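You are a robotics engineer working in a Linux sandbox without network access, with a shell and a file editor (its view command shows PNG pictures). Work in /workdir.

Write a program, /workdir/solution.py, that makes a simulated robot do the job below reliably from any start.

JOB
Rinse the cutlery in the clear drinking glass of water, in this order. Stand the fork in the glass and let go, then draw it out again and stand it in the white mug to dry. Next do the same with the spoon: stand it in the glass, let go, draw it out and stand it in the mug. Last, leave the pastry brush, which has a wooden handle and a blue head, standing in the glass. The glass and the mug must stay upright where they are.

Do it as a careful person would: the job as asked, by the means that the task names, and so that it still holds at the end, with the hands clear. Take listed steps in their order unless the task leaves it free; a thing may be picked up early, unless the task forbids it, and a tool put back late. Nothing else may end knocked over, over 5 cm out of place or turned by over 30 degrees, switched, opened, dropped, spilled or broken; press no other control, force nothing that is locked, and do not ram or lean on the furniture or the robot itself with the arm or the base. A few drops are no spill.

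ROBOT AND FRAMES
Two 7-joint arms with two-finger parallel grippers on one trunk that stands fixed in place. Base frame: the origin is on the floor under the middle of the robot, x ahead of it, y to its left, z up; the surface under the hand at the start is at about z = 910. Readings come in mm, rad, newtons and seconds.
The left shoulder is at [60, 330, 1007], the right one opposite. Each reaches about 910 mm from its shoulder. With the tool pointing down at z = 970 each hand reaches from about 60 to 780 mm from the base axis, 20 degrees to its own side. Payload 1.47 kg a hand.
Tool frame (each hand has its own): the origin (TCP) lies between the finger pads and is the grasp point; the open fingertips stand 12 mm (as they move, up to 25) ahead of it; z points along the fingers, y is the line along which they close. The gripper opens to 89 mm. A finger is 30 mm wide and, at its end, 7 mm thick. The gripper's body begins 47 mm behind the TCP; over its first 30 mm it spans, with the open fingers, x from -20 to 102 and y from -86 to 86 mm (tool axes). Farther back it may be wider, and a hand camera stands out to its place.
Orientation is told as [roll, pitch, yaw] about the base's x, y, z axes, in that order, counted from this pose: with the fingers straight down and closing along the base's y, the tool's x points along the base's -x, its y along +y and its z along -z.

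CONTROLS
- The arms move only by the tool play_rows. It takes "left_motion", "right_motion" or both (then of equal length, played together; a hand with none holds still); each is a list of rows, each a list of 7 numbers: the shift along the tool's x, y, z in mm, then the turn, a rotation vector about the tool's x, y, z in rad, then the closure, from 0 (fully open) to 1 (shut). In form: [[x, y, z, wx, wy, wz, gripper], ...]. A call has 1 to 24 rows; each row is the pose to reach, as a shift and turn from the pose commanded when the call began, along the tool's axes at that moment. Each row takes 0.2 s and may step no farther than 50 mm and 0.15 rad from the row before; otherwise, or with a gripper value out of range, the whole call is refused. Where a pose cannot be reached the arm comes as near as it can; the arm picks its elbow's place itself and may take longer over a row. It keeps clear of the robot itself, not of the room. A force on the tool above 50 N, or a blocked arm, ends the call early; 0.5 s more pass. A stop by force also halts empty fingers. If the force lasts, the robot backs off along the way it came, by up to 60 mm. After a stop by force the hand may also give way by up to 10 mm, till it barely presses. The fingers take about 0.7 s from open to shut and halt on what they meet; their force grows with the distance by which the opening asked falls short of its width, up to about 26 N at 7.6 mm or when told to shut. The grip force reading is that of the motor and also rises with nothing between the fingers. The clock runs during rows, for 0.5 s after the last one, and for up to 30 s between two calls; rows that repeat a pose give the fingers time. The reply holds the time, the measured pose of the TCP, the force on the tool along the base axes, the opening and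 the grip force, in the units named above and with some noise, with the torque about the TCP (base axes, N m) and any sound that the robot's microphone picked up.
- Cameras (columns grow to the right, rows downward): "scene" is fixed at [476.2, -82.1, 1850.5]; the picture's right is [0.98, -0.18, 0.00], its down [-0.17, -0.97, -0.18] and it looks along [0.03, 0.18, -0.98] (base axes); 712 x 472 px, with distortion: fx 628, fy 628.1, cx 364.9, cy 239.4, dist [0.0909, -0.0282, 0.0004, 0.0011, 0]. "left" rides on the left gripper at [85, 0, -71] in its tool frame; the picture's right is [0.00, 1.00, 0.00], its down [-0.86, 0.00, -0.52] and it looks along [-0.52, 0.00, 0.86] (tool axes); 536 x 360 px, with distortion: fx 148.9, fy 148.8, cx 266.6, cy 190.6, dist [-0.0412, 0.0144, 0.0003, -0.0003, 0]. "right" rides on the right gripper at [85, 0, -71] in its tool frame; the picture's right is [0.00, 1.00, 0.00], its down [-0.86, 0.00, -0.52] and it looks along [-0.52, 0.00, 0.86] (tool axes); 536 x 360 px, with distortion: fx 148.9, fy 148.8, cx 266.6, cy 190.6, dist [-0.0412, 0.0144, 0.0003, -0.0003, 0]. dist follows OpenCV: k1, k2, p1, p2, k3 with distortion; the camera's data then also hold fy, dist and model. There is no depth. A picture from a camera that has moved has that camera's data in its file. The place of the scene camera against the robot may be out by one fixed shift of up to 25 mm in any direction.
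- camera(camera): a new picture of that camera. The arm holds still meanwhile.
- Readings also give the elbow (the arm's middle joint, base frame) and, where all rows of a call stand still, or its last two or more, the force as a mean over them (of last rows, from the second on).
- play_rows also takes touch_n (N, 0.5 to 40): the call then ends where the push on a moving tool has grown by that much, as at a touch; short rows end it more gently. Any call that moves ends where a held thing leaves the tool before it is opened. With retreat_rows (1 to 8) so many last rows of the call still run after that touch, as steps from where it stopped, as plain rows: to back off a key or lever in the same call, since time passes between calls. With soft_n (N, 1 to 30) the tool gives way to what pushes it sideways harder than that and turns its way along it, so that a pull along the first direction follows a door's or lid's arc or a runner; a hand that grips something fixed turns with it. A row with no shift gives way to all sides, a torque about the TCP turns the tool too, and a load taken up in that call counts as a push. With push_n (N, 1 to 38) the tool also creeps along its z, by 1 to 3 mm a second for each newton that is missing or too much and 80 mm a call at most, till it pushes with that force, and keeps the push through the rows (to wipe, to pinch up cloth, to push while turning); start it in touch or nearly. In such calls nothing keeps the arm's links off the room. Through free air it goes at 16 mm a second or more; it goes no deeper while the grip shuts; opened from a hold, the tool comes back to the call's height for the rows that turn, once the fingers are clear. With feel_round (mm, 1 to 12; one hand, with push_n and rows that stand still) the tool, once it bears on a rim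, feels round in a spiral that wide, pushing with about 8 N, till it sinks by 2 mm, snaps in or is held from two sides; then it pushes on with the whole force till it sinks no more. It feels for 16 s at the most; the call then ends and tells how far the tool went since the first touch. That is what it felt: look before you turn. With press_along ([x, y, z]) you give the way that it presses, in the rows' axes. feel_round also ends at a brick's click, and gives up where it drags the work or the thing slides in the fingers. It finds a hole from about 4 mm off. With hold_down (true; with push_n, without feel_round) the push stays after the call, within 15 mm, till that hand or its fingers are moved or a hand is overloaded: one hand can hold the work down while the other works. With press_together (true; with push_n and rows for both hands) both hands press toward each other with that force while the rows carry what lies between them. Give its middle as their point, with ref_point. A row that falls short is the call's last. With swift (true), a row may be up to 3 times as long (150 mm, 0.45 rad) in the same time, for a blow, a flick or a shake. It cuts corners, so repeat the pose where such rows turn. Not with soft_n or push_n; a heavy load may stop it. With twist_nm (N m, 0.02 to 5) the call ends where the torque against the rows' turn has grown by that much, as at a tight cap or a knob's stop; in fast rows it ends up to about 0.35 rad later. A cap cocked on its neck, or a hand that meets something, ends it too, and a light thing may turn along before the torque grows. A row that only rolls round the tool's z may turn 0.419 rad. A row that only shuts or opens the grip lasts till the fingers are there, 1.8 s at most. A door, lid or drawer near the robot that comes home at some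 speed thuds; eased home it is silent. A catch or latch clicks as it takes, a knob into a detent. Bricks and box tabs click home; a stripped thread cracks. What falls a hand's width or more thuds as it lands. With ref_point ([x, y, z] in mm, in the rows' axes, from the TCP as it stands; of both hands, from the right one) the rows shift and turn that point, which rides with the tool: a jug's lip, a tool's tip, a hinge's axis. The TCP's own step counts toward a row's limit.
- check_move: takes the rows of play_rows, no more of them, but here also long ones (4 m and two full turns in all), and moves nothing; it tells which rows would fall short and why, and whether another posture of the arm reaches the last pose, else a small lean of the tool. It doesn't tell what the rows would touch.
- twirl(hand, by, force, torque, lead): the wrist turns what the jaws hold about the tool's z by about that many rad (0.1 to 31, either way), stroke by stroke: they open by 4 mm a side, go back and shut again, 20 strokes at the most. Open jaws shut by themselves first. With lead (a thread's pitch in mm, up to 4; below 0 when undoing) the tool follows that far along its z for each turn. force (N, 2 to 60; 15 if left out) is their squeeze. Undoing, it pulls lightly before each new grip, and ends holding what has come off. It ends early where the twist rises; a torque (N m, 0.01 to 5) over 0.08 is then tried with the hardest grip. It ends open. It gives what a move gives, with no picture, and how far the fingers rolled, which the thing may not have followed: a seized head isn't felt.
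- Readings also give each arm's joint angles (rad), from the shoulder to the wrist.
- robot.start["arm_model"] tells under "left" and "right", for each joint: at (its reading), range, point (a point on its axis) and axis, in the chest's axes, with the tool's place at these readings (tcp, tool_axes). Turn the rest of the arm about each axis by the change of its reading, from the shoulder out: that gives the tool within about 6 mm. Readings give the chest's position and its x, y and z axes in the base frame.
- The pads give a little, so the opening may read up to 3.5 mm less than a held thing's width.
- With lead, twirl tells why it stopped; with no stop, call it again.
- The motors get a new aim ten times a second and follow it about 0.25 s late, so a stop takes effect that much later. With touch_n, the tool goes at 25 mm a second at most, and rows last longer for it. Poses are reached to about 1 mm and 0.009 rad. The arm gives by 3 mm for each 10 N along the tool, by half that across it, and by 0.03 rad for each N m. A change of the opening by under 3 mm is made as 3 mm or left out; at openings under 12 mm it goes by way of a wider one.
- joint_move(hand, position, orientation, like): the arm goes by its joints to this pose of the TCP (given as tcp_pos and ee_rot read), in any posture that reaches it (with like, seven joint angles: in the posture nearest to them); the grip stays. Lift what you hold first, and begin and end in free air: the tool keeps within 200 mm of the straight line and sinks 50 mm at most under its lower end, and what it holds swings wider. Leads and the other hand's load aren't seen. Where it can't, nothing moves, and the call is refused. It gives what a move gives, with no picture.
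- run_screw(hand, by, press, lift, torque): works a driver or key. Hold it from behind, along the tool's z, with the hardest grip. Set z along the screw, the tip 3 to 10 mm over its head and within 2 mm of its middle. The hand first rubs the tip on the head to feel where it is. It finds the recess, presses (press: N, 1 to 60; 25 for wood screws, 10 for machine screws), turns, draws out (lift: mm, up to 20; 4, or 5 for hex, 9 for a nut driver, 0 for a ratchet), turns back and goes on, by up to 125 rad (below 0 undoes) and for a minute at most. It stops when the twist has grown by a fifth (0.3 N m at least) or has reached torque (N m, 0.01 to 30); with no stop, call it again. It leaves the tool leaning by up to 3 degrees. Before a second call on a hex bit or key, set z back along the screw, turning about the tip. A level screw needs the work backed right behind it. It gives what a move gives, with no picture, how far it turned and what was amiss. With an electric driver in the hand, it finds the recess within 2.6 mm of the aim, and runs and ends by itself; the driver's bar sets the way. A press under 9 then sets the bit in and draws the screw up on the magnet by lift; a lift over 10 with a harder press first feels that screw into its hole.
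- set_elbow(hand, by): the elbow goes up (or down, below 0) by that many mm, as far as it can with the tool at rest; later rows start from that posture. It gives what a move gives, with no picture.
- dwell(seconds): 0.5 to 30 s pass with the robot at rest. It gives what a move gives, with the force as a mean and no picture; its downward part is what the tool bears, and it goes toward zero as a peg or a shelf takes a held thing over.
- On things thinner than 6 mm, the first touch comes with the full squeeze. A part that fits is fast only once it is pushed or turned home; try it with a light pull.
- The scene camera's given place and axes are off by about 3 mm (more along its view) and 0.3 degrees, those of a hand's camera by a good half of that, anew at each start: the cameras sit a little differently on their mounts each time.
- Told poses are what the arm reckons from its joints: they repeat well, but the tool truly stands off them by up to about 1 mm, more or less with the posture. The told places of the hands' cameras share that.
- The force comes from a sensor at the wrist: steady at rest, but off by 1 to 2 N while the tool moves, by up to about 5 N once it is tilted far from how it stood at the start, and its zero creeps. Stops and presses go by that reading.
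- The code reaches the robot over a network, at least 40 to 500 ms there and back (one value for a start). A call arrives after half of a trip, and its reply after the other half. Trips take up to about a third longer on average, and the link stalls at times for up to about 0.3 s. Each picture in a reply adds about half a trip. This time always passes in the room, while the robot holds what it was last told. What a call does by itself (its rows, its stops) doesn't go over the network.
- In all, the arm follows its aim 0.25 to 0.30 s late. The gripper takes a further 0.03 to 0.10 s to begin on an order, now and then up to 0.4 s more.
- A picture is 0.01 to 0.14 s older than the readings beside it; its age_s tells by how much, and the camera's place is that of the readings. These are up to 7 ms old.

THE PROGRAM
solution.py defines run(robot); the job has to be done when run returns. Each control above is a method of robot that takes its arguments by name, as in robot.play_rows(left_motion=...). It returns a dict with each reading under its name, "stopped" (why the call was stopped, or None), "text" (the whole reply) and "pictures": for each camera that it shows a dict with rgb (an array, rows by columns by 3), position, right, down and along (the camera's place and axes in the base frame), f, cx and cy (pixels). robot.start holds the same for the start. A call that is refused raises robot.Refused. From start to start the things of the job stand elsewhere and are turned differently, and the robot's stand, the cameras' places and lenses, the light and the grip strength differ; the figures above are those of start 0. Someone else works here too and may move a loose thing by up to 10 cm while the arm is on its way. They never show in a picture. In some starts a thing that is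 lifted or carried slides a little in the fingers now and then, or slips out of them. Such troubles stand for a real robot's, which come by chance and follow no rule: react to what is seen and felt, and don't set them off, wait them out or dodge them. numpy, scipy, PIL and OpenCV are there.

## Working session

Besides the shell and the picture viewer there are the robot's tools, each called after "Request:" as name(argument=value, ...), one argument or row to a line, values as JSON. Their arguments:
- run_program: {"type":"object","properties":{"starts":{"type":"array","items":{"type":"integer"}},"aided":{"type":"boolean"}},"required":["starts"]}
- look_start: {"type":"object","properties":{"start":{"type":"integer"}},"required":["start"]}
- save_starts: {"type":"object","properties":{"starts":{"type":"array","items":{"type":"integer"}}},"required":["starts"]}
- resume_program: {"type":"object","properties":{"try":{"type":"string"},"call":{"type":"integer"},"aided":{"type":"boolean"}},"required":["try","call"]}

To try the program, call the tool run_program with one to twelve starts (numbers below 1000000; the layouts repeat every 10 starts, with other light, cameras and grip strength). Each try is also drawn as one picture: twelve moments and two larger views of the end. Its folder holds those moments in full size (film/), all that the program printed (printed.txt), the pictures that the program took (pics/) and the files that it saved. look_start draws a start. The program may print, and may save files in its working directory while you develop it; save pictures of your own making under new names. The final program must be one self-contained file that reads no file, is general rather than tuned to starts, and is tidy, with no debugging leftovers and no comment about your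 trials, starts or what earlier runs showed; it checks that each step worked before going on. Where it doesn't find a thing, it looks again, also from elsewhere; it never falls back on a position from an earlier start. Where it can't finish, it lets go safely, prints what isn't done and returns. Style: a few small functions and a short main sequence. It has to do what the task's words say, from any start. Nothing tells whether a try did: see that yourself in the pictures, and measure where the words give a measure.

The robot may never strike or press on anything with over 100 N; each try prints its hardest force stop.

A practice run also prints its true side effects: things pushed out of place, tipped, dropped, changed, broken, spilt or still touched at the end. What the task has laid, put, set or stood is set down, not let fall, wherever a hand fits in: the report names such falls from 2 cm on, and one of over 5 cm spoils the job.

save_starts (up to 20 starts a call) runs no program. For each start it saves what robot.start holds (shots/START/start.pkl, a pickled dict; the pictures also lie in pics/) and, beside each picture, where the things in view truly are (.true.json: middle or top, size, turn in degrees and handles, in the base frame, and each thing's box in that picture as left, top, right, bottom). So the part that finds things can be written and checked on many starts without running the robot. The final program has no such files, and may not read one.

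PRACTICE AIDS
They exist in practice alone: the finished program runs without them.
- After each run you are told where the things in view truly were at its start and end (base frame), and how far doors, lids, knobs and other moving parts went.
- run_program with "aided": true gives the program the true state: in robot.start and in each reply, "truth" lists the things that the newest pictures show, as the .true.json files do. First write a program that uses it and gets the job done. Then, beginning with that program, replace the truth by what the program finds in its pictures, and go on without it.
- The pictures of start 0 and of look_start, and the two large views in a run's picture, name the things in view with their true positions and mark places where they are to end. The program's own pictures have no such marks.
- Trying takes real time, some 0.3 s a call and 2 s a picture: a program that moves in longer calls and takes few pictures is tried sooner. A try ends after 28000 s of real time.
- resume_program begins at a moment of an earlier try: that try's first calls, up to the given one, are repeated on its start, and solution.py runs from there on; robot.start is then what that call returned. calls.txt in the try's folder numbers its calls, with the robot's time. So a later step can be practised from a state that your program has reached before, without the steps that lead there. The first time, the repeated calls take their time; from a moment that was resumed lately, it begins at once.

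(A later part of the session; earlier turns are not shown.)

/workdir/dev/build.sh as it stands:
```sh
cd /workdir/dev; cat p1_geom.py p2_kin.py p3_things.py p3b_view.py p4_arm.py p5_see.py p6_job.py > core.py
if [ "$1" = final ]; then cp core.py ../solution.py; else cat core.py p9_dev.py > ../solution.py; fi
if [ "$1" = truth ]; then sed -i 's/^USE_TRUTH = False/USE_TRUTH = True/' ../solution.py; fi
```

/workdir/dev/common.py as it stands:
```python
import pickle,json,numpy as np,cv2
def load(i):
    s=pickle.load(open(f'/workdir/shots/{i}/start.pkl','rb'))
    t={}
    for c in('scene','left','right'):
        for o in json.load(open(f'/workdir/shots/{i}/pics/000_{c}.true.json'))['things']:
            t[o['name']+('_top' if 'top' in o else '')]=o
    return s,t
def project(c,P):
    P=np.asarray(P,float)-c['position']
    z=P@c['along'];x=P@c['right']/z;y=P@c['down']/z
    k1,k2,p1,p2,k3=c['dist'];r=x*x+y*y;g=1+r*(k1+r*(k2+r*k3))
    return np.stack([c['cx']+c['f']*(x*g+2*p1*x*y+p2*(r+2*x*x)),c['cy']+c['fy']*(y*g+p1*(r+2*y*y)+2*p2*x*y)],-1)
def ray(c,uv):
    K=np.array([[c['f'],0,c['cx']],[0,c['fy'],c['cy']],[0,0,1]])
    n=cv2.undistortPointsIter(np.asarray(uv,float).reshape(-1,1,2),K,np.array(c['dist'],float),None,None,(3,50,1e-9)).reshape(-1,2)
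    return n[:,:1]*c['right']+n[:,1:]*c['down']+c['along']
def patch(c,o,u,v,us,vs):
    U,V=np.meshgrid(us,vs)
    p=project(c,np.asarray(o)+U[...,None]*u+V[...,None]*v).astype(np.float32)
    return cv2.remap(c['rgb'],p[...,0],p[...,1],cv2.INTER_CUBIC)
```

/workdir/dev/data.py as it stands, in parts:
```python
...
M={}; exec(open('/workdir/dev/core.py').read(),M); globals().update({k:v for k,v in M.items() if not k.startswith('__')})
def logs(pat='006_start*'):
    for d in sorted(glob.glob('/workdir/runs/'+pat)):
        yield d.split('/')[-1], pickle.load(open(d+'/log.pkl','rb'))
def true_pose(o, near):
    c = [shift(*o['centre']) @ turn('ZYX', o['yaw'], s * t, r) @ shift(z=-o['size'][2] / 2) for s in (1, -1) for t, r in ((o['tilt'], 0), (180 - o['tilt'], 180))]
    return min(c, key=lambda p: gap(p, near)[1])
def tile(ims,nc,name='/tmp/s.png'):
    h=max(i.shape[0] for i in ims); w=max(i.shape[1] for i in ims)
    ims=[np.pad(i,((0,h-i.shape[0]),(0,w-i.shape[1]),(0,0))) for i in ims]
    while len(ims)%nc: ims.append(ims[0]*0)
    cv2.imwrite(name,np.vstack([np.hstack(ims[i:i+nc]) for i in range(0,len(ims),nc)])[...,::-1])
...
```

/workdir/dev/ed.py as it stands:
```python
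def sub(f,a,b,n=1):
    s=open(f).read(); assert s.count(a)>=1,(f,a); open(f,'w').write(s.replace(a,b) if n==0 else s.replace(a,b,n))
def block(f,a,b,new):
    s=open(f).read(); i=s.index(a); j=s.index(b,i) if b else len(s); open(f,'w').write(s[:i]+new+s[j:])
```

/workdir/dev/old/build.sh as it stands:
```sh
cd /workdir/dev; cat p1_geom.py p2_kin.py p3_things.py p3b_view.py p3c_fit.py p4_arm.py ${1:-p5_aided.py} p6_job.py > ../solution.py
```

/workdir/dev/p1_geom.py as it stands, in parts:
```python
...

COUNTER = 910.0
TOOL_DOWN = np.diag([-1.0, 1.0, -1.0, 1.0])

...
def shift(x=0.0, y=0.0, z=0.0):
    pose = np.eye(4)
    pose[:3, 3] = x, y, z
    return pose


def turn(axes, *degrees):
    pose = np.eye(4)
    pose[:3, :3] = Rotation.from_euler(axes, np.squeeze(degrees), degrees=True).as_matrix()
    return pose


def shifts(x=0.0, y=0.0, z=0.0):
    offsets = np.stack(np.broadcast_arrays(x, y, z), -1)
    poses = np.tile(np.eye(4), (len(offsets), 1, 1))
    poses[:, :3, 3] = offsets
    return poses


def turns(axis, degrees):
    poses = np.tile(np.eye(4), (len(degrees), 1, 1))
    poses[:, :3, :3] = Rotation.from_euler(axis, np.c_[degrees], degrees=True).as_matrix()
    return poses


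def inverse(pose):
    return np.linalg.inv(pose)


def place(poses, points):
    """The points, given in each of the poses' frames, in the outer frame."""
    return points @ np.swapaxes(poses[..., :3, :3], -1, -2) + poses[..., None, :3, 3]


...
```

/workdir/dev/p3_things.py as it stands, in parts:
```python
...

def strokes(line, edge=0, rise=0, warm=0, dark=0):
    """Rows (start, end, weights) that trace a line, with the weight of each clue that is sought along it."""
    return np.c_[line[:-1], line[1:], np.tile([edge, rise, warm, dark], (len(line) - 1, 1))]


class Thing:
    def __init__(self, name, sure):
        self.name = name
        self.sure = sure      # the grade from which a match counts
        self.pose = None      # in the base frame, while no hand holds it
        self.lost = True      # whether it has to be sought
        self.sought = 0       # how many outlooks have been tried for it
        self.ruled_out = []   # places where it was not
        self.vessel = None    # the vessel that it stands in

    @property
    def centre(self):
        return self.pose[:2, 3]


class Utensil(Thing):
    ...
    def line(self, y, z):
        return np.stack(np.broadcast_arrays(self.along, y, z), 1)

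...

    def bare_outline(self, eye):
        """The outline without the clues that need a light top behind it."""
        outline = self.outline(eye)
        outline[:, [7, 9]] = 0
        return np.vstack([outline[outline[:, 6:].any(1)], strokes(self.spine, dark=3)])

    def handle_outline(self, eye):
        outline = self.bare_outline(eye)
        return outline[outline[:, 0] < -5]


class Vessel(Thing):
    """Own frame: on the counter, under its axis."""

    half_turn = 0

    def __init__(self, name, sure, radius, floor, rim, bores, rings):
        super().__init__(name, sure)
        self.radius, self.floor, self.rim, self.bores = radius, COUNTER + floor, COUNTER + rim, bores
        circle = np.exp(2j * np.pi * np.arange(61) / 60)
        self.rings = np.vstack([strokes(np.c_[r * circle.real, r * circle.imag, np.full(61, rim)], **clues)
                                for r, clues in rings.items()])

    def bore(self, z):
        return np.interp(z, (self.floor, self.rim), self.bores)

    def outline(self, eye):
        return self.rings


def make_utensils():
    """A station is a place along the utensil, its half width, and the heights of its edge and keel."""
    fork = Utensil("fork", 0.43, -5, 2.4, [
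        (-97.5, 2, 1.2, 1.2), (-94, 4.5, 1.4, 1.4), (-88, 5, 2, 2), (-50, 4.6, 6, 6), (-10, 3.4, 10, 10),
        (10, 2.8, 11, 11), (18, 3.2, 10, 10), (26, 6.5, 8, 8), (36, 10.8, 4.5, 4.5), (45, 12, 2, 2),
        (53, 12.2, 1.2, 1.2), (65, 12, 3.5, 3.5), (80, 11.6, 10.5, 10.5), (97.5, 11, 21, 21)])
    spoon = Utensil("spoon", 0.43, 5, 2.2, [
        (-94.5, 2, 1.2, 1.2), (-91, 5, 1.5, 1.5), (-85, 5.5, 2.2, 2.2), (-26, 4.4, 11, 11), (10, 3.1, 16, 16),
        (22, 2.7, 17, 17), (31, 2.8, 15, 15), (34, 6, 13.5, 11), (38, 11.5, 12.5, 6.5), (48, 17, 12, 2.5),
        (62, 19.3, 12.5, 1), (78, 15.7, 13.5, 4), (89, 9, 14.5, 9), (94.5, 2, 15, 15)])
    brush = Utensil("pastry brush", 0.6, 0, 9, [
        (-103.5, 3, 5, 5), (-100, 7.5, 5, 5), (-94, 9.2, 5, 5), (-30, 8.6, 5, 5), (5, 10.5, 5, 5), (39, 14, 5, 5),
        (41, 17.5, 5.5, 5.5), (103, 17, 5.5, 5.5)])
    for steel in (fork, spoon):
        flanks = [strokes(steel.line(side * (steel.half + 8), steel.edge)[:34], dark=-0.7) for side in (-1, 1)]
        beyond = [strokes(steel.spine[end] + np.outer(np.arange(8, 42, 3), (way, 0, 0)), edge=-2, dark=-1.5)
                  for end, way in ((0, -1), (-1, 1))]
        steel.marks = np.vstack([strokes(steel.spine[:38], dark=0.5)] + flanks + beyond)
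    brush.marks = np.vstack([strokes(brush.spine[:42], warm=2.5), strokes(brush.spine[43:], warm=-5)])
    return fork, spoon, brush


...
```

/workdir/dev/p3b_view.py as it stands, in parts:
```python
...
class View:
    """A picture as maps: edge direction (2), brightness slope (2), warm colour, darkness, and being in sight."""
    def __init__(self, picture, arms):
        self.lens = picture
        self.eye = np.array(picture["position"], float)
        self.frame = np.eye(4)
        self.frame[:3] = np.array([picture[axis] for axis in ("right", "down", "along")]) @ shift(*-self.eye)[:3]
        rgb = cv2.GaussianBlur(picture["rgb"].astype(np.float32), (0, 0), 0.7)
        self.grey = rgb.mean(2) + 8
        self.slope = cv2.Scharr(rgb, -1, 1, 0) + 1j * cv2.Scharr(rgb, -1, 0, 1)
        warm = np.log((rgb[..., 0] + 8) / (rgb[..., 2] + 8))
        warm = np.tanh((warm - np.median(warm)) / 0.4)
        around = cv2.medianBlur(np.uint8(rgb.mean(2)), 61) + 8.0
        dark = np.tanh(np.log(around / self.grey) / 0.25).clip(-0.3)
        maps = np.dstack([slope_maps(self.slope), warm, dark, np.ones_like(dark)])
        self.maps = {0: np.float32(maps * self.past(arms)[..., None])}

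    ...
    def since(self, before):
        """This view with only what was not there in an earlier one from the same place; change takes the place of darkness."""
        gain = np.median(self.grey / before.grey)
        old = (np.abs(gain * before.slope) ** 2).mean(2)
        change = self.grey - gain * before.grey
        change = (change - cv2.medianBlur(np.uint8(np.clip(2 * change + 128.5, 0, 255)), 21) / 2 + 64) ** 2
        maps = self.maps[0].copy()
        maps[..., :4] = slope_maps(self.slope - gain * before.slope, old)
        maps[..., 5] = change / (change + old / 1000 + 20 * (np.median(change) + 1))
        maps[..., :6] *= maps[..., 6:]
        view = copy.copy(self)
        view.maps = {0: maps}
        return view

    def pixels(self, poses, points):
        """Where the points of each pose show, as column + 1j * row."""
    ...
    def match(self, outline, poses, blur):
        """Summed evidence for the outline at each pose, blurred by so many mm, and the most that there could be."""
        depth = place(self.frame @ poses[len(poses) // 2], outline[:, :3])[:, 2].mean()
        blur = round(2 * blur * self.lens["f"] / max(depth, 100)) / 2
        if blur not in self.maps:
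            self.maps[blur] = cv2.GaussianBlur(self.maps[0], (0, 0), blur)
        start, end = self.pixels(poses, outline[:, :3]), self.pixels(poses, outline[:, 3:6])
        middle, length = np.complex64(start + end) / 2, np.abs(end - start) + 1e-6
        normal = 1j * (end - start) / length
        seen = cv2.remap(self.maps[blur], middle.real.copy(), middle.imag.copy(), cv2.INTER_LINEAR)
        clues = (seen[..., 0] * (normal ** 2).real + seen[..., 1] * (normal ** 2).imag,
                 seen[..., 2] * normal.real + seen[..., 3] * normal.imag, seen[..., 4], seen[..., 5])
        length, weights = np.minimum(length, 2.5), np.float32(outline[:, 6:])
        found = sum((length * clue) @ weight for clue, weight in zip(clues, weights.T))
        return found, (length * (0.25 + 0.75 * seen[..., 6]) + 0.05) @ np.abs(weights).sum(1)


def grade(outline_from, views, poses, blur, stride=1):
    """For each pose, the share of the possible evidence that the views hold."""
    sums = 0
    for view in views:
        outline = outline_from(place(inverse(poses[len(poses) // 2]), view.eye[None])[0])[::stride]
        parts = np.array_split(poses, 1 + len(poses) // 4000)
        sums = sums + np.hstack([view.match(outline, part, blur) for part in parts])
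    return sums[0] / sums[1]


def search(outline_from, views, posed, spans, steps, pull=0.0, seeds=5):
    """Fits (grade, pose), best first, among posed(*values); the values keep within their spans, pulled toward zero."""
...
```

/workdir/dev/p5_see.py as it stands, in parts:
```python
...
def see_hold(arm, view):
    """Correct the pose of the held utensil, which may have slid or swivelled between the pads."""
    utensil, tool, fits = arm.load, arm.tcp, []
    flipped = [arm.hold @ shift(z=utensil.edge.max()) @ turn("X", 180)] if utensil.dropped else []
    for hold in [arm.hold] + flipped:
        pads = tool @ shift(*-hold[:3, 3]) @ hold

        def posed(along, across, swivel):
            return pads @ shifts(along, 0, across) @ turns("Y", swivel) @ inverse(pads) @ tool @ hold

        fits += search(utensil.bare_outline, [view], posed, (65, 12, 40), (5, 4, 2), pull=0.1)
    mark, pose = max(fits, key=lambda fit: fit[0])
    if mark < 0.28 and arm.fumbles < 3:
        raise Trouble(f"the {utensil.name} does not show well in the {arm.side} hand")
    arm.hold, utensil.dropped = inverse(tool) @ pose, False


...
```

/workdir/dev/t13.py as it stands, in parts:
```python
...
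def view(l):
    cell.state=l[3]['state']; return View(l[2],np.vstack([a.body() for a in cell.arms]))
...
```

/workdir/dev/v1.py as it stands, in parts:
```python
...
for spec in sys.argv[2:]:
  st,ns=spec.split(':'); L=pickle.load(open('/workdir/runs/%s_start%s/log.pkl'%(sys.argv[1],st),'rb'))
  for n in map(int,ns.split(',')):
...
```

```bash
cd /workdir/dev; python - <<'E'
from ed import *
block('p3_things.py','def strokes(','class Thing','''def strokes(line, edge=0, rise=0, warm=0, dark=0, new=0):
    """Rows (start, end, weights) that trace a line, with the weight of each clue that is sought along it."""
    return np.c_[line[:-1], line[1:], np.tile([edge, rise, warm, dark, new], (len(line) - 1, 1))]


''')
block('p3_things.py','    def bare_outline(','class Vessel','''    def handle_outline(self, eye):
        outline = self.outline(eye)
        return outline[outline[:, 0] < -10]


''')
block('p3_things.py','    for steel in (fork','    return fork','''    for utensil in (fork, spoon, brush):
        spine = utensil.spine
        beyond = [spine[end] + np.outer(np.arange(B0, B1, 3), way) for end, way in ((0, spine[0] - spine[4]), (-1, spine[-1] - spine[-5])) for way in [way / np.linalg.norm(way)]]
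        marks = [strokes(spine, new=SPINE)] + [strokes(line, new=-BEYOND) for line in beyond]
        if utensil is brush:
            marks += [strokes(spine[:42], warm=2.5), strokes(spine[43:], warm=-5)]
        else:
            marks += [strokes(spine[:38], dark=0.5)]
            marks += [strokes(utensil.line(side * (utensil.half + 8), utensil.edge)[:34], dark=-0.7) for side in (-1, 1)]
            marks += [strokes(spine[end] + np.outer(np.arange(8, 42, 3), (way, 0, 0)), edge=-2, dark=-1.5) for end, way in ((0, -1), (-1, 1))]
        utensil.marks = np.vstack(marks)
''')
sub('p3b_view.py','''        self.lens = picture
''','''        self.lens, self.clues = picture, (1, 1, 1, 1, 0)
''')
sub('p3b_view.py','view.maps = {0: maps}','view.maps, view.clues = {0: maps}, (1, 0, 1, 0, 1)')
sub('p3b_view.py','seen[..., 4], seen[..., 5])','seen[..., 4], seen[..., 5], seen[..., 5])')
sub('p3b_view.py','(0.25 + 0.75 * seen[..., 6]) + 0.05) @ np.abs(weights).sum(1)','(HID + (1 - HID) * seen[..., 6]) + 0.05) @ np.abs(weights).sum(1)')
sub('p3b_view.py','''[0])[::stride]
''','''[0])[::stride] * np.r_[np.ones(6), view.clues]
        outline = outline[outline[:, 6:].any(1)]
''')
sub('p5_see.py','utensil.bare_outline','utensil.outline')
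sub('p1_geom.py','COUNTER = 910.0','COUNTER = 910.0\nB0,B1,SPINE,BEYOND,HID=5,35,3,3,.25')
E
sh build.sh
cat > t20.py <<'E'
from data import *
import sys,multiprocessing as mp
cv2.setNumThreads(1)
def vw(l): return View(l['picture'],l['arms'])
S=[]
for name,L in logs(sys.argv[1]):
    for n,l in enumerate(L):
        for c in l['calls']:
            if c[0]=='hold' and c[1] in l['fresh']:
                T=true_pose(l['truth'][c[1]],c[4]@c[5]); H=inverse(c[4])@T
                if abs(H[1,1])<.95: continue
                s=vw(l).since(vw(L[c[2]])); s.slope=s.grey=None
                u={u.name:u for u in make_utensils()}[c[1]]; p=s.pixels(T[None],u.spine)[0]
                vis=cv2.remap(s.maps[0],p.real[None].astype('f'),p.imag[None].astype('f'),1)[0,:,6].mean()
                s.lens={k:v for k,v in s.lens.items() if k!='rgb'}; s.maps={0:s.maps[0].astype(np.float16)}
                hold=shift(H[0, 3], 0, H[2, 3]) @ turn("YX", -np.degrees(np.arctan2(H[2, 0], H[0, 0])), 0 if H[1, 1] > 0 else 180)
                S.append((name[-2:],n,c[1],s,c[3],c[4],hold,T,vis))
def fit(u,view,tool,hold,pull):
    pads = tool @ shift(*-hold[:3, 3]) @ hold
    def posed(along, across, swivel):
        return pads @ shifts(along, 0, across) @ turns("Y", swivel) @ inverse(pads) @ tool @ hold
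    return search(u.outline, [view], posed, (M['SPAN'], 12, 40), (5, 4, 2), pull=pull)[0]
base=dict(B0=5,B1=35,SPINE=3,BEYOND=3,HID=.25,PULL=0.1,SPAN=65)
def one(a):
    i,var=a; M.update(base); M.update(var); name,n,un,s,side,tool,hold,T,vis=S[i]; u={u.name:u for u in make_utensils()}[un]
    s=copy.copy(s); s.maps={0:np.float32(s.maps[0])}; d=(0,1,-1)[i%3]
    ends=u.spine[[5,-1]]; g,P=fit(u,s,tool,turn('Y',12*d)@hold@shift(10*d),M['PULL']); e=(place(P,ends)-place(T,ends))@T[:3,:3]
    eye=place(inverse(T),s.eye[None])[0]
    return np.r_[g,e[1,0],e[:,2],vis,eye/np.linalg.norm(eye),np.linalg.norm(eye)]
with mp.Pool(2) as pool:
  for var in eval(sys.argv[2]):
    R=np.array(pool.map(one,[(i,var) for i in range(len(S))])); print(var)
    for side in('right','left'):
        k=np.array([s[4]==side and s[8]>.45 for s in S]); E=np.abs(R[k,1:4])
        print('  ',side,k.sum(),'bias',R[k,1].mean().round(1),'med',np.median(E,0).round(1),'p90',np.quantile(E,.9,0).round(1),'max',E.max(0).round(0),'grade',np.quantile(R[k,0],[0,.1,.5]))
    if len(sys.argv)>3:
        for s,r in zip(S,R):
            if abs(r[1])>8 or np.abs(r[2:4]).max()>6 or r[0]<.3: print('    ',*s[:3],s[4],'%.2f'%r[0],r[1:4].round(0),'vis %.2f'%r[4],r[5:8].round(1),r[8].round(0))
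E
export OMP_NUM_THREADS=1 OPENBLAS_NUM_THREADS=1; time python t20.py '014*' '[dict(BEYOND=0.01),{},dict(HID=0.05),dict(HID=.05,BEYOND=6),dict(HID=.05,BEYOND=6,SPINE=6),dict(HID=.05,BEYOND=6,B0=3,B1=22),dict(HID=.05,BEYOND=10,B0=3,B1=22,SPINE=6)]'
```

```text
{'BEYOND': 0.01}
   right 26 bias 3.8 med [4.3 2.1 2.4] p90 [12.9  6.2  7.3] max [22. 25. 34.] grade [0.32 0.4  0.48]
   left 101 bias 5.7 med [5.6 1.6 2. ] p90 [15.2  4.2  5.3] max [35.  7. 58.] grade [0.16 0.39 0.51]
{}
   right 26 bias 2.7 med [4.4 2.  2.2] p90 [9.  6.3 6.8] max [16. 25. 34.] grade [0.28 0.34 0.41]
   left 101 bias 7.1 med [6.1 1.7 2.2] p90 [16.5  4.1  5.3] max [35.  7. 65.] grade [0.13 0.34 0.47]
{'HID': 0.05}
   right 26 bias 2.6 med [4.3 2.1 2.2] p90 [8.9 6.5 6.9] max [16. 25. 34.] grade [0.28 0.35 0.43]
   left 101 bias 6.8 med [5.9 1.7 2.1] p90 [16.5  4.4  5.4] max [35.  8. 14.] grade [0.15 0.37 0.5 ]
{'HID': 0.05, 'BEYOND': 6}
   right 26 bias 2.9 med [4.4 1.9 2.1] p90 [8.9 6.1 6.9] max [16. 26. 33.] grade [0.24 0.31 0.37]
   left 101 bias 7.2 med [6.1 1.7 2.1] p90 [17.3  4.6  5.7] max [35.  8. 63.] grade [0.13 0.34 0.47]
{'HID': 0.05, 'BEYOND': 6, 'SPINE': 6}
   right 26 bias 3.0 med [4.4 2.3 2. ] p90 [8.8 7.1 6.9] max [16. 27. 39.] grade [0.35 0.4  0.47]
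   left 101 bias 7.2 med [6.3 1.7 2.1] p90 [15.1  4.2  5.3] max [32. 10. 59.] grade [0.17 0.4  0.54]
{'HID': 0.05, 'BEYOND': 6, 'B0': 3, 'B1': 22}
   right 26 bias 2.6 med [4.4 2.  2. ] p90 [9.8 6.6 6.7] max [14. 23. 33.] grade [0.27 0.33 0.4 ]
   left 101 bias 6.6 med [5.7 1.5 2. ] p90 [15.6  4.5  5.2] max [35.  8. 14.] grade [0.15 0.36 0.49]
{'HID': 0.05, 'BEYOND': 10, 'B0': 3, 'B1': 22, 'SPINE': 6}
   right 26 bias 3.2 med [3.8 2.6 2.1] p90 [8.5 7.1 4.5] max [17. 28. 37.] grade [0.34 0.38 0.46]
   left 101 bias 7.5 med [6.  1.6 2. ] p90 [15.7  4.3  5.1] max [33.  9. 58.] grade [0.17 0.4  0.53]
real	1m30.324s
user	2m32.949s
sys	0m2.760s
```

```bash
cd /workdir/dev; export OMP_NUM_THREADS=1 OPENBLAS_NUM_THREADS=1; python t20.py '014*' '[dict(HID=.05,BEYOND=6,B0=3,B1=22)]' v
```

```text
{'HID': 0.05, 'BEYOND': 6, 'B0': 3, 'B1': 22}
   right 26 bias 2.6 med [4.4 2.  2. ] p90 [9.8 6.6 6.7] max [14. 23. 33.] grade [0.27 0.33 0.4 ]
   left 101 bias 6.6 med [5.7 1.5 2. ] p90 [15.6  4.5  5.2] max [35.  8. 14.] grade [0.15 0.36 0.49]
     40 8 fork right 0.36 [ 8. -3. -3.] vis 0.77 [-0.8 -0.6  0.2] 214.0
     40 16 fork left 0.52 [10. -0.  3.] vis 0.78 [-0.3 -0.9  0.1] 171.0
     40 30 fork left 0.46 [ 4. -2.  7.] vis 0.75 [-0.1 -0.9  0.5] 190.0
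     40 43 fork left 0.45 [15.  1. -0.] vis 0.70 [-0.8 -0.5 -0.1] 253.0
     40 53 spoon right 0.35 [14. -8. -1.] vis 0.71 [-0.7 -0.6  0.4] 213.0
     40 119 spoon left 0.55 [16. -1.  2.] vis 0.76 [-0.7 -0.7  0.1] 189.0
     43 26 spoon right 0.35 [ 8. -2.  3.] vis 0.61 [-0.9 -0.5  0.1] 213.0
     43 33 spoon left 0.28 [19. -1.  2.] vis 0.71 [-0.5 -0.9  0. ] 275.0
     43 39 spoon left 0.47 [ 4. -7.  4.] vis 0.66 [-0.8 -0.6  0. ] 249.0
     43 57 pastry brush left 0.71 [11. -3. -3.] vis 0.79 [-0.6 -0.8 -0.1] 264.0
     43 74 pastry brush left 0.68 [17. -2. -0.] vis 0.76 [-0.8 -0.6 -0.1] 239.0
     43 77 pastry brush left 0.72 [14. -2. -1.] vis 0.77 [-0.7 -0.7  0. ] 238.0
     44 36 spoon right 0.22 [  0.  -1. -12.] vis 0.38 [-0.9 -0.3  0. ] 215.0
     44 38 spoon right 0.21 [  8. -21.   5.] vis 0.37 [-0.9 -0.3  0. ] 215.0
     44 40 spoon right 0.30 [ -5.   0. -14.] vis 0.45 [-0.9  0.3  0. ] 216.0
     45 32 spoon right 0.34 [12. -2. -3.] vis 0.70 [-0.8 -0.6  0.2] 213.0
     45 53 pastry brush left 0.66 [ 9. -0. -2.] vis 0.83 [-0.4 -0.9  0.1] 217.0
     46 9 fork left 0.52 [9. 1. 3.] vis 0.77 [-0.4 -0.9  0. ] 153.0
     46 15 fork left 0.53 [8. 1. 2.] vis 0.79 [-0.4 -0.9 -0. ] 151.0
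     46 24 fork left 0.26 [8. 2. 3.] vis 0.70 [-0.8 -0.6 -0.2] 321.0
     46 32 spoon right 0.27 [  9. -23.  33.] vis 0.88 [-0.7 -0.5 -0.5] 210.0
     46 41 spoon right 0.40 [11. -3. -3.] vis 0.71 [-0.8 -0.6  0.3] 212.0
     46 52 spoon left 0.21 [35. -2. 14.] vis 0.60 [-0.8 -0.6 -0.2] 248.0
     46 54 spoon left 0.17 [-26.  -6.   6.] vis 0.61 [-0.8 -0.5 -0.2] 248.0
     46 57 spoon left 0.19 [ 6. -7. 12.] vis 0.63 [-0.8 -0.7 -0.1] 226.0
     46 60 spoon left 0.15 [ 6. -8. -5.] vis 0.62 [-0.7 -0.7  0. ] 243.0
     46 67 spoon left 0.31 [17.  0.  0.] vis 0.79 [-0.5 -0.9  0.1] 215.0
     46 80 spoon left 0.40 [10.  0.  1.] vis 0.75 [-0.5 -0.8 -0.1] 199.0
     46 85 spoon left 0.30 [13.  0.  0.] vis 0.76 [-0.4 -0.9  0.1] 212.0
     46 89 spoon left 0.35 [11. -1. -1.] vis 0.73 [-0.6 -0.8  0.2] 197.0
     46 96 spoon left 0.37 [15.  0.  1.] vis 0.78 [-0.4 -0.9  0. ] 208.0
     47 17 fork left 0.41 [ 9. -0.  2.] vis 0.69 [-0.9 -0.5 -0.1] 319.0
     47 38 spoon left 0.47 [15.  2.  2.] vis 0.83 [-0.5 -0.9 -0.1] 206.0
     47 64 pastry brush left 0.61 [14.  2.  3.] vis 0.73 [-0.8 -0.6 -0. ] 250.0
     47 67 pastry brush left 0.58 [17.  3.  3.] vis 0.74 [-0.7 -0.7  0. ] 231.0
     48 26 spoon right 0.32 [ 5.  1. -9.] vis 0.72 [-0.7 -0.6  0.2] 215.0
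     48 35 spoon left 0.53 [28.  0.  0.] vis 0.78 [-0.5 -0.9  0.1] 218.0
     48 44 pastry brush right 0.62 [2. 7. 0.] vis 0.82 [-0.2 -0.7  0.7] 206.0
     49 10 fork left 0.55 [9. 0. 0.] vis 0.79 [-0.4 -0.9 -0. ] 163.0
     49 65 fork left 0.45 [11. -0.  1.] vis 0.79 [-0.4 -0.9  0.1] 215.0
     49 72 fork left 0.47 [10.  1.  0.] vis 0.70 [-0.8 -0.6 -0.1] 323.0
     49 77 fork left 0.43 [17.  2. -5.] vis 0.70 [-0.8 -0.6 -0. ] 315.0
     49 88 spoon right 0.40 [-2. -6.  4.] vis 0.67 [-0.8 -0.6  0.3] 212.0
     49 90 spoon left 0.53 [16. -0.  4.] vis 0.82 [-0.4 -0.9 -0. ] 163.0
     49 96 spoon left 0.46 [10. -3. -5.] vis 0.81 [-0.3 -0.7  0.7] 181.0
     49 110 spoon left 0.48 [13. -2. -4.] vis 0.80 [-0.3 -0.7  0.7] 179.0
     49 121 spoon left 0.50 [17. -2.  6.] vis 0.78 [-0.2 -1.   0.1] 161.0
     49 124 spoon left 0.59 [ 8. -4.  6.] vis 0.70 [-0.  -1.  -0.2] 161.0
     49 139 spoon left 0.41 [ 9.  0. -5.] vis 0.79 [-0.3 -0.9  0.2] 175.0
     49 145 spoon left 0.41 [13. -7. -1.] vis 0.79 [-0.7 -0.7  0.1] 258.0
```

```bash
cd /workdir/dev; cat > v7.py <<'E'
from data import *
import sys
def vw(l): return View(l['picture'],l['arms'])
U={u.name:u for u in make_utensils()}
ims=[]
for spec in sys.argv[2:]:
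  st,ns=spec.split(':'); L=pickle.load(open('/workdir/runs/%s_start%s/log.pkl'%(sys.argv[1],st),'rb'))
  for n in map(int,ns.split(',')):
    l=L[n]
    for c in l['calls']:
        if c[0]=='hold':
            u=U[c[1]]; v=vw(l); T=true_pose(l['truth'][c[1]],c[4]@c[5]); s=v.since(vw(L[c[2]]))
            p=v.pixels(T[None],u.spine[[48 if c[3]=='left' else 25]])[0,0]; r=40 if c[3]=='left' else 65; k=160/r
            x0=int(np.clip(p.real-r,0,536-2*r)); y0=int(np.clip(p.imag-r,0,360-2*r))
            cr=lambda a:cv2.resize(a[y0:y0+2*r,x0:x0+2*r],(320,320),interpolation=cv2.INTER_CUBIC)
            a=cr(l['picture']['rgb']); a=np.uint8(np.clip(a*(140/np.median(a)),0,255))
            m=s.maps[0]; d=cr(np.uint8(np.clip(np.dstack([np.hypot(m[...,0],m[...,1]),m[...,5].clip(0),.5*(1-m[...,6])])*255,0,255)))
            o=u.outline(place(inverse(T),v.eye[None])[0]); o=o[o[:,6]>0]
            for p in v.pixels(T[None],o[::2,:3])[0]:
                for im,col in((a,(255,0,0)),(d,(255,255,255))): cv2.circle(im,(int((p.real-x0+.5)*k),int((p.imag-y0+.5)*k)),1,col,-1)
            cv2.putText(a,st+' %d'%n,(3,14),0,.5,(255,255,0),1)
            ims+=[a,d]
tile(ims[:30],6)
E
python v7.py 014 48:35 47:38,67 49:121,90,77 40:119,16,53 43:74 45:32 46:96
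```

```text
(no output)
```

View /tmp/s.png

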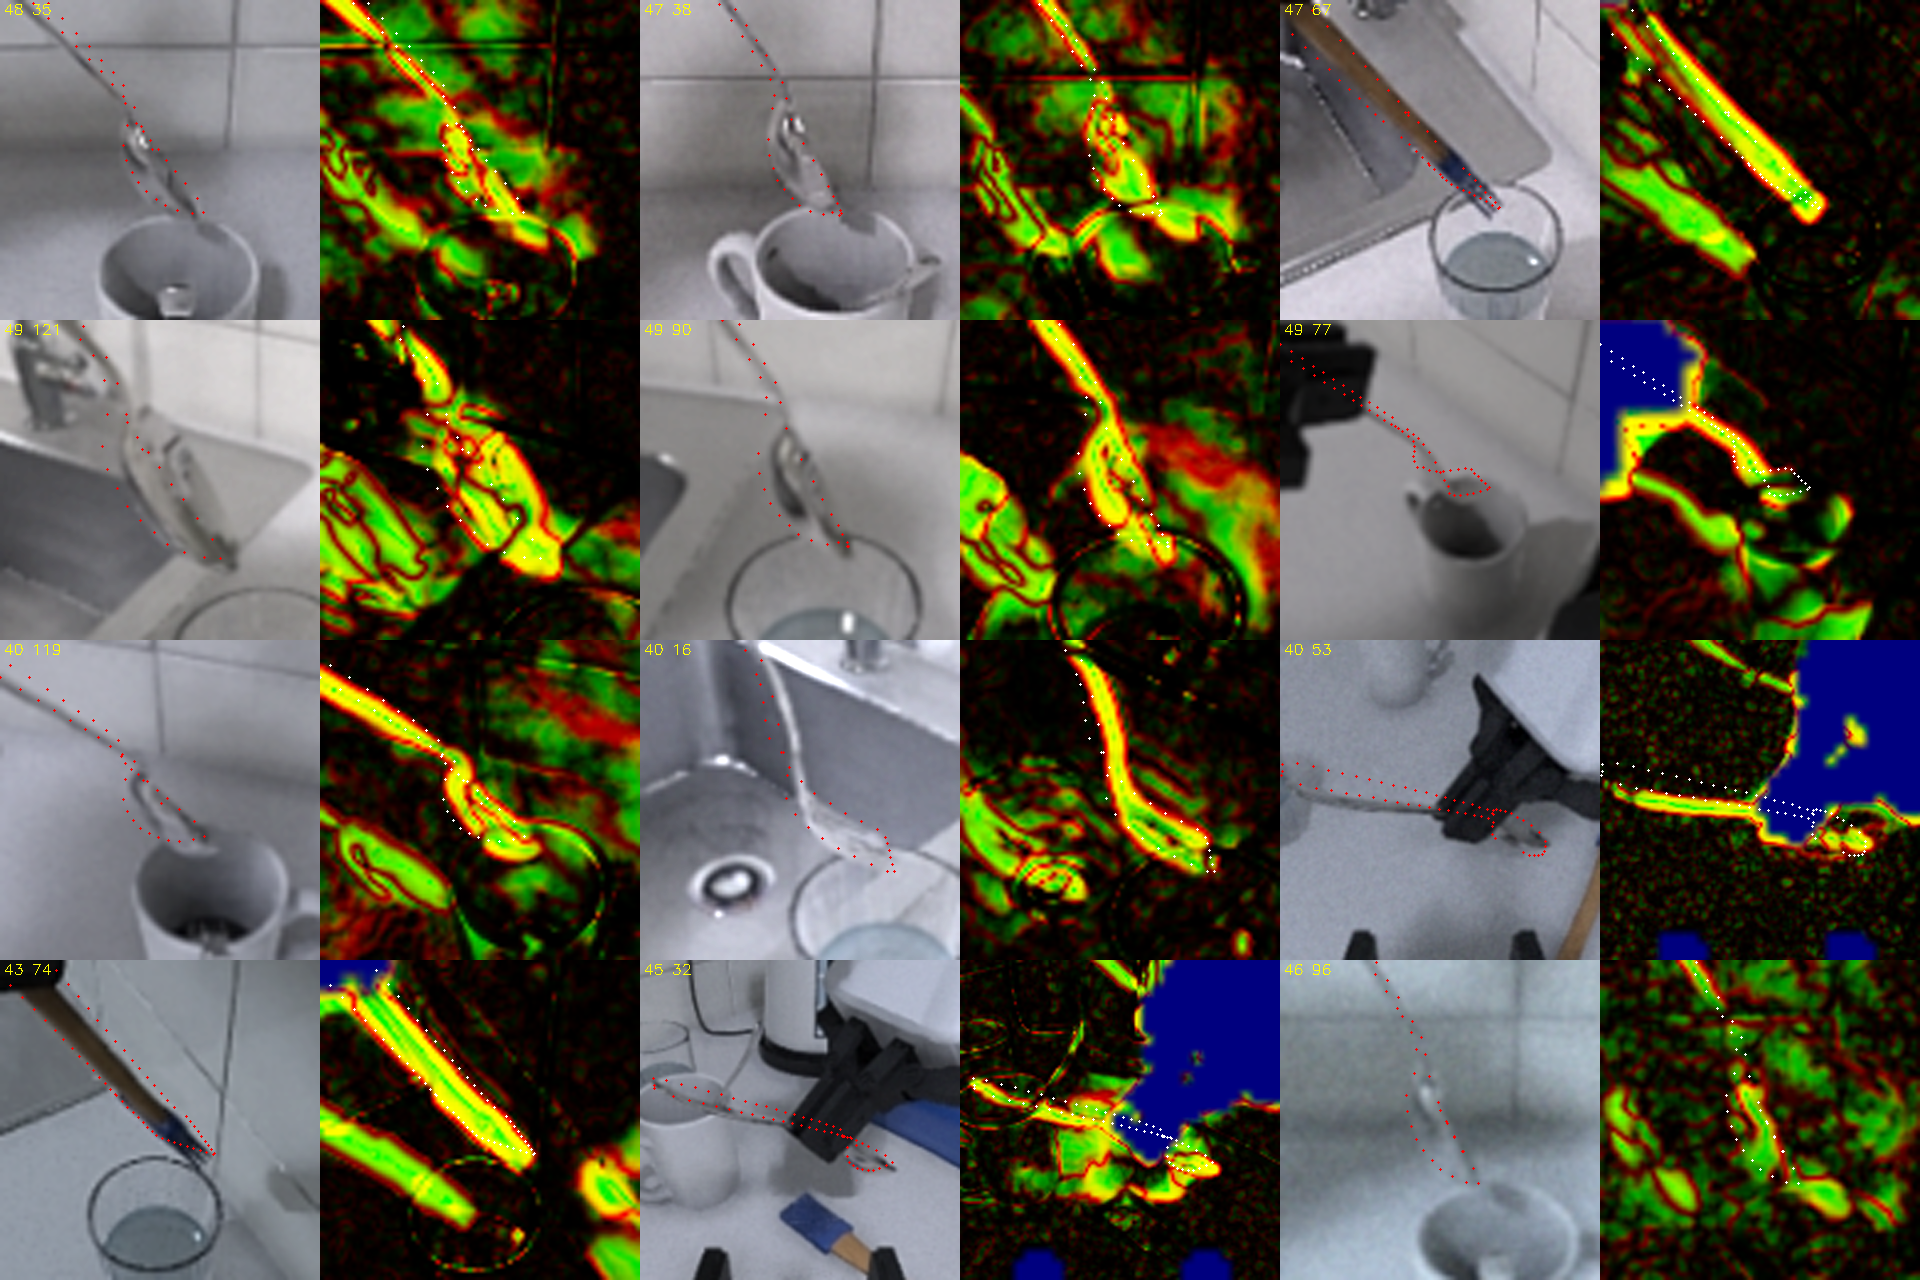

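```bash
cd /workdir/dev; ls; wc -l p*.py; cat build.sh; cat p1_geom.py p2_kin.py
```

```text
a1.py
a2.py
a3.py
build.sh
common.py
core.py
crop.py
data.py
e1.py
e2.py
e3.py
ed.py
fake.py
heads.py
lib.py
old
ov.py
ov2.py
p1_geom.py
p2_kin.py
p3_things.py
p3b_view.py
p3c_fit.py
p4_arm.py
p5_aided.py
p5_see.py
p6_job.py
p7_test.py
p9_dev.py
rims.py
shape.py
shape2.py
sheet.py
t1.py
t10.py
t11.py
t12.py
t13.py
t2.py
t20.py
t21.py
t22.py
t23.py
t3.py
t4.py
t5.py
t6.py
t7.py
t8.py
t9.py
v0.py
v1.py
v2.py
v3.py
v4.py
v5.py
v6.py
v7.py
   82 p1_geom.py
   91 p2_kin.py
  149 p3_things.py
  110 p3b_view.py
   36 p3c_fit.py
  243 p4_arm.py
   35 p5_aided.py
  167 p5_see.py
  248 p6_job.py
   31 p7_test.py
  118 p9_dev.py
 1310 total
cd /workdir/dev; cat p1_geom.py p2_kin.py p3_things.py p3b_view.py p4_arm.py p5_see.py p6_job.py > core.py
if [ "$1" = final ]; then cp core.py ../solution.py; else cat core.py p9_dev.py > ../solution.py; fi
if [ "$1" = truth ]; then sed -i 's/^USE_TRUTH = False/USE_TRUTH = True/' ../solution.py; fi
import copy
import itertools

import cv2
import numpy as np
from scipy.spatial.transform import Rotation

COUNTER = 910.0
B0,B1,SPINE,BEYOND,HID=5,35,3,3,.25
TOOL_DOWN = np.diag([-1.0, 1.0, -1.0, 1.0])


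class Trouble(Exception):
    """A step did not work."""


# ---------------------------------------------------------------- poses (4 x 4, mm)

def shift(x=0.0, y=0.0, z=0.0):
    pose = np.eye(4)
    pose[:3, 3] = x, y, z
    return pose


def turn(axes, *degrees):
    pose = np.eye(4)
    pose[:3, :3] = Rotation.from_euler(axes, np.squeeze(degrees), degrees=True).as_matrix()
    return pose


def shifts(x=0.0, y=0.0, z=0.0):
    offsets = np.stack(np.broadcast_arrays(x, y, z), -1)
    poses = np.tile(np.eye(4), (len(offsets), 1, 1))
    poses[:, :3, 3] = offsets
    return poses


def turns(axis, degrees):
    poses = np.tile(np.eye(4), (len(degrees), 1, 1))
    poses[:, :3, :3] = Rotation.from_euler(axis, np.c_[degrees], degrees=True).as_matrix()
    return poses


def inverse(pose):
    return np.linalg.inv(pose)


def place(poses, points):
    """The points, given in each of the poses' frames, in the outer frame."""
    return points @ np.swapaxes(poses[..., :3, :3], -1, -2) + poses[..., None, :3, 3]


def rotation_vector(matrices):
    return Rotation.from_matrix(matrices[..., :3, :3]).as_rotvec()


def between(a, b, share):
    """The pose at that share of the way from a to b."""
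    pose = a + (b - a) * share
    step = rotation_vector(inverse(a) @ b) * share
    pose[..., :3, :3] = a[..., :3, :3] @ Rotation.from_rotvec(step).as_matrix()
    return pose


def gap(a, b):
    """Distance (mm) and angle (rad) between two poses."""
    step = inverse(a) @ b
    return np.linalg.norm(step[:3, 3]), np.linalg.norm(rotation_vector(step))


def aimed(point, heading, pitch):
    """Tool pose with the fingers swung up from straight down toward a heading, camera on top."""
    return shift(*point) @ turn("ZY", heading + 180, pitch) @ TOOL_DOWN


def bearing(vector):
    return np.degrees(np.arctan2(vector[1], vector[0]))



def shortfall(value, wanted):
    return np.maximum(wanted - value, 0)

# ---------------------------------------------------------------- arm model

def hand_balls(opening):
    """Balls (x, y, z, radius) that cover the gripper, in the tool frame."""
    half = opening / 2
    balls = [(-45, 0, -100, 24), (88, 0, -82, 24), (58, 0, -107, 12)]
    balls += [(0, 0, z, 45) for z in (-170, -215, -262)]
    for side in (-1, 1):
        balls += [(x, side * (half + 4), z, 8) for x in (-8, 8) for z in (17, 2, -13)]
        balls += [(0, side * (half + 16), -30, 15), (0, side * (39 + 0.75 * half), -45 - half / 2, 15)]
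        balls += [(0, side * 23, z, radius) for z, radius in ((-70, 30), (-100, 32), (-130, 35))]
    return np.array(balls, float)


class Chain:
    """Kinematics of one arm, for many postures at once."""

    def __init__(self, model, chest):
        self.at = np.array(model["at"])
        self.low, self.high = np.array(model["range"]).T
        self.low[1] = max(self.low[1], -1.15)   # keeps the elbow from going far behind the back
        self.points = np.array(model["point"]) + chest
        self.axes = np.array(model["axis"]) / np.linalg.norm(model["axis"], axis=1)[:, None]
        self.tool = shift(*np.add(model["tcp"], chest))
        self.tool[:3, :3] = Rotation.from_matrix(np.transpose(model["tool_axes"])).as_matrix()
        self.twists = np.zeros((7, 4, 4))
        self.twists[:, :3, :3] = np.cross(np.eye(3), self.axes[:, None])
        self.twists[:, :3, 3] = np.cross(self.points, self.axes)
        shoulder, top, elbow, wrist = self.points[[0, 2, 3, 5]]
        upper, fore = top - shoulder, self.axes[4] * ((wrist - elbow) @ self.axes[4])
        out_elbow, out_wrist = np.sign(shoulder[1]) * self.axes[[3, 5]]
        cover = [(1, shoulder, 80), (1, shoulder + 0.45 * upper, 65), (2, shoulder + 0.75 * upper + 50 * out_elbow, 65),
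                 (2, elbow + 95 * out_elbow, 62), (3, elbow + 15 * out_elbow, 65), (3, wrist - 0.8 * fore, 65),
                 (3, wrist - 0.8 * fore + 85 * out_elbow, 55),
                 (4, wrist - 0.52 * fore + 15 * out_wrist, 58), (4, wrist - 0.26 * fore + 70 * out_wrist, 50),
                 (4, wrist + 65 * out_wrist, 55), (5, wrist, 56)]
        self.cover_links, self.cover_points, self.cover_radii = (np.array(column) for column in zip(*cover))

    def links(self, q):
        angle = (q - self.at)[..., None, None]
        steps = np.eye(4) + np.sin(angle) * self.twists + (1 - np.cos(angle)) * (self.twists @ self.twists)
        return np.stack(list(itertools.accumulate(np.moveaxis(steps, -3, 0), np.matmul)), -3)

    def pose(self, q):
        return self.links(q)[..., 6, :, :] @ self.tool

    def solve(self, goals, q, rounds):
        """Move the postures onto the goal poses by least joint motion; also tells what is left."""
        for _ in range(rounds):
            links = self.links(q)
            tool = links[:, 6] @ self.tool
            miss = np.c_[goals[:, :3, 3] - tool[:, :3, 3], 200 * rotation_vector(goals @ inverse(tool))]
            axes = (links[..., :3, :3] @ self.axes[..., None])[..., 0]
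            levers = tool[:, None, :3, 3] - place(links, self.points[:, None])[:, :, 0]
            effect = np.concatenate([np.cross(axes, levers), 200 * axes], 2)
            damped = effect.swapaxes(1, 2) @ effect + 100 * np.eye(6)
            step = (effect @ np.linalg.solve(damped, miss[..., None]))[..., 0]
            q = q + step / np.maximum(1, np.abs(step).max(1, keepdims=True) / 0.4)
        return q, np.linalg.norm(miss, axis=1)

    def first_guess(self, goals, swivel):
        """Elbow-up postures that face the goals, with the hand rolled about right."""
        q = np.tile([0.0, 0.1, 0.0, 1.5, 0.0, 1.2, 0.0], (len(goals), 1))
        wrist = place(goals, np.array([[0, 0, -240.0]]))[:, 0] - self.points[0]
        q[:, 0] = np.arctan2(wrist[:, 1], wrist[:, 0]) * self.axes[0, 2] - swivel
        q[:, 2] = swivel
        left = inverse(self.pose(q)) @ goals
        roll = np.arctan2(left[:, 1, 0] - left[:, 0, 1], left[:, 0, 0] + left[:, 1, 1])
        q[:, 6] = roll * np.sign(self.axes[6] @ self.tool[:3, 2])
        return q

    def follow(self, ways, swivel):
        """Postures along each way (a row of poses) and whether the way can be followed."""
        q, miss = self.solve(ways[:, 0], self.first_guess(ways[:, 0], swivel), 25)
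        q[:, 6] = (q[:, 6] + np.pi) % (2 * np.pi) - np.pi
        postures, fine = [q], miss < 1
        for k, share in itertools.product(range(1, ways.shape[1]), (1 / 3, 2 / 3, 1)):
            q, miss = self.solve(between(ways[:, k - 1], ways[:, k], share), q, 5)
            fine &= (miss < 1) & (np.abs(q - postures[-1]).max(1) < 0.7)
            postures.append(q)
        return np.stack(postures, 1), fine

    def balls(self, q, at_tool):
        """Balls that cover the arm in these postures; at_tool ride in the tool frame."""
        links = self.links(q)
        centres = np.concatenate([place(links[..., self.cover_links, :, :], self.cover_points[:, None])[..., 0, :],
                                  place(links[..., 6, :, :] @ self.tool, at_tool[:, :3])], -2)
        radii = np.r_[self.cover_radii, at_tool[:, 3]]
        return np.concatenate([centres, np.broadcast_to(radii[:, None], centres.shape[:-1] + (1,))], -1)
```

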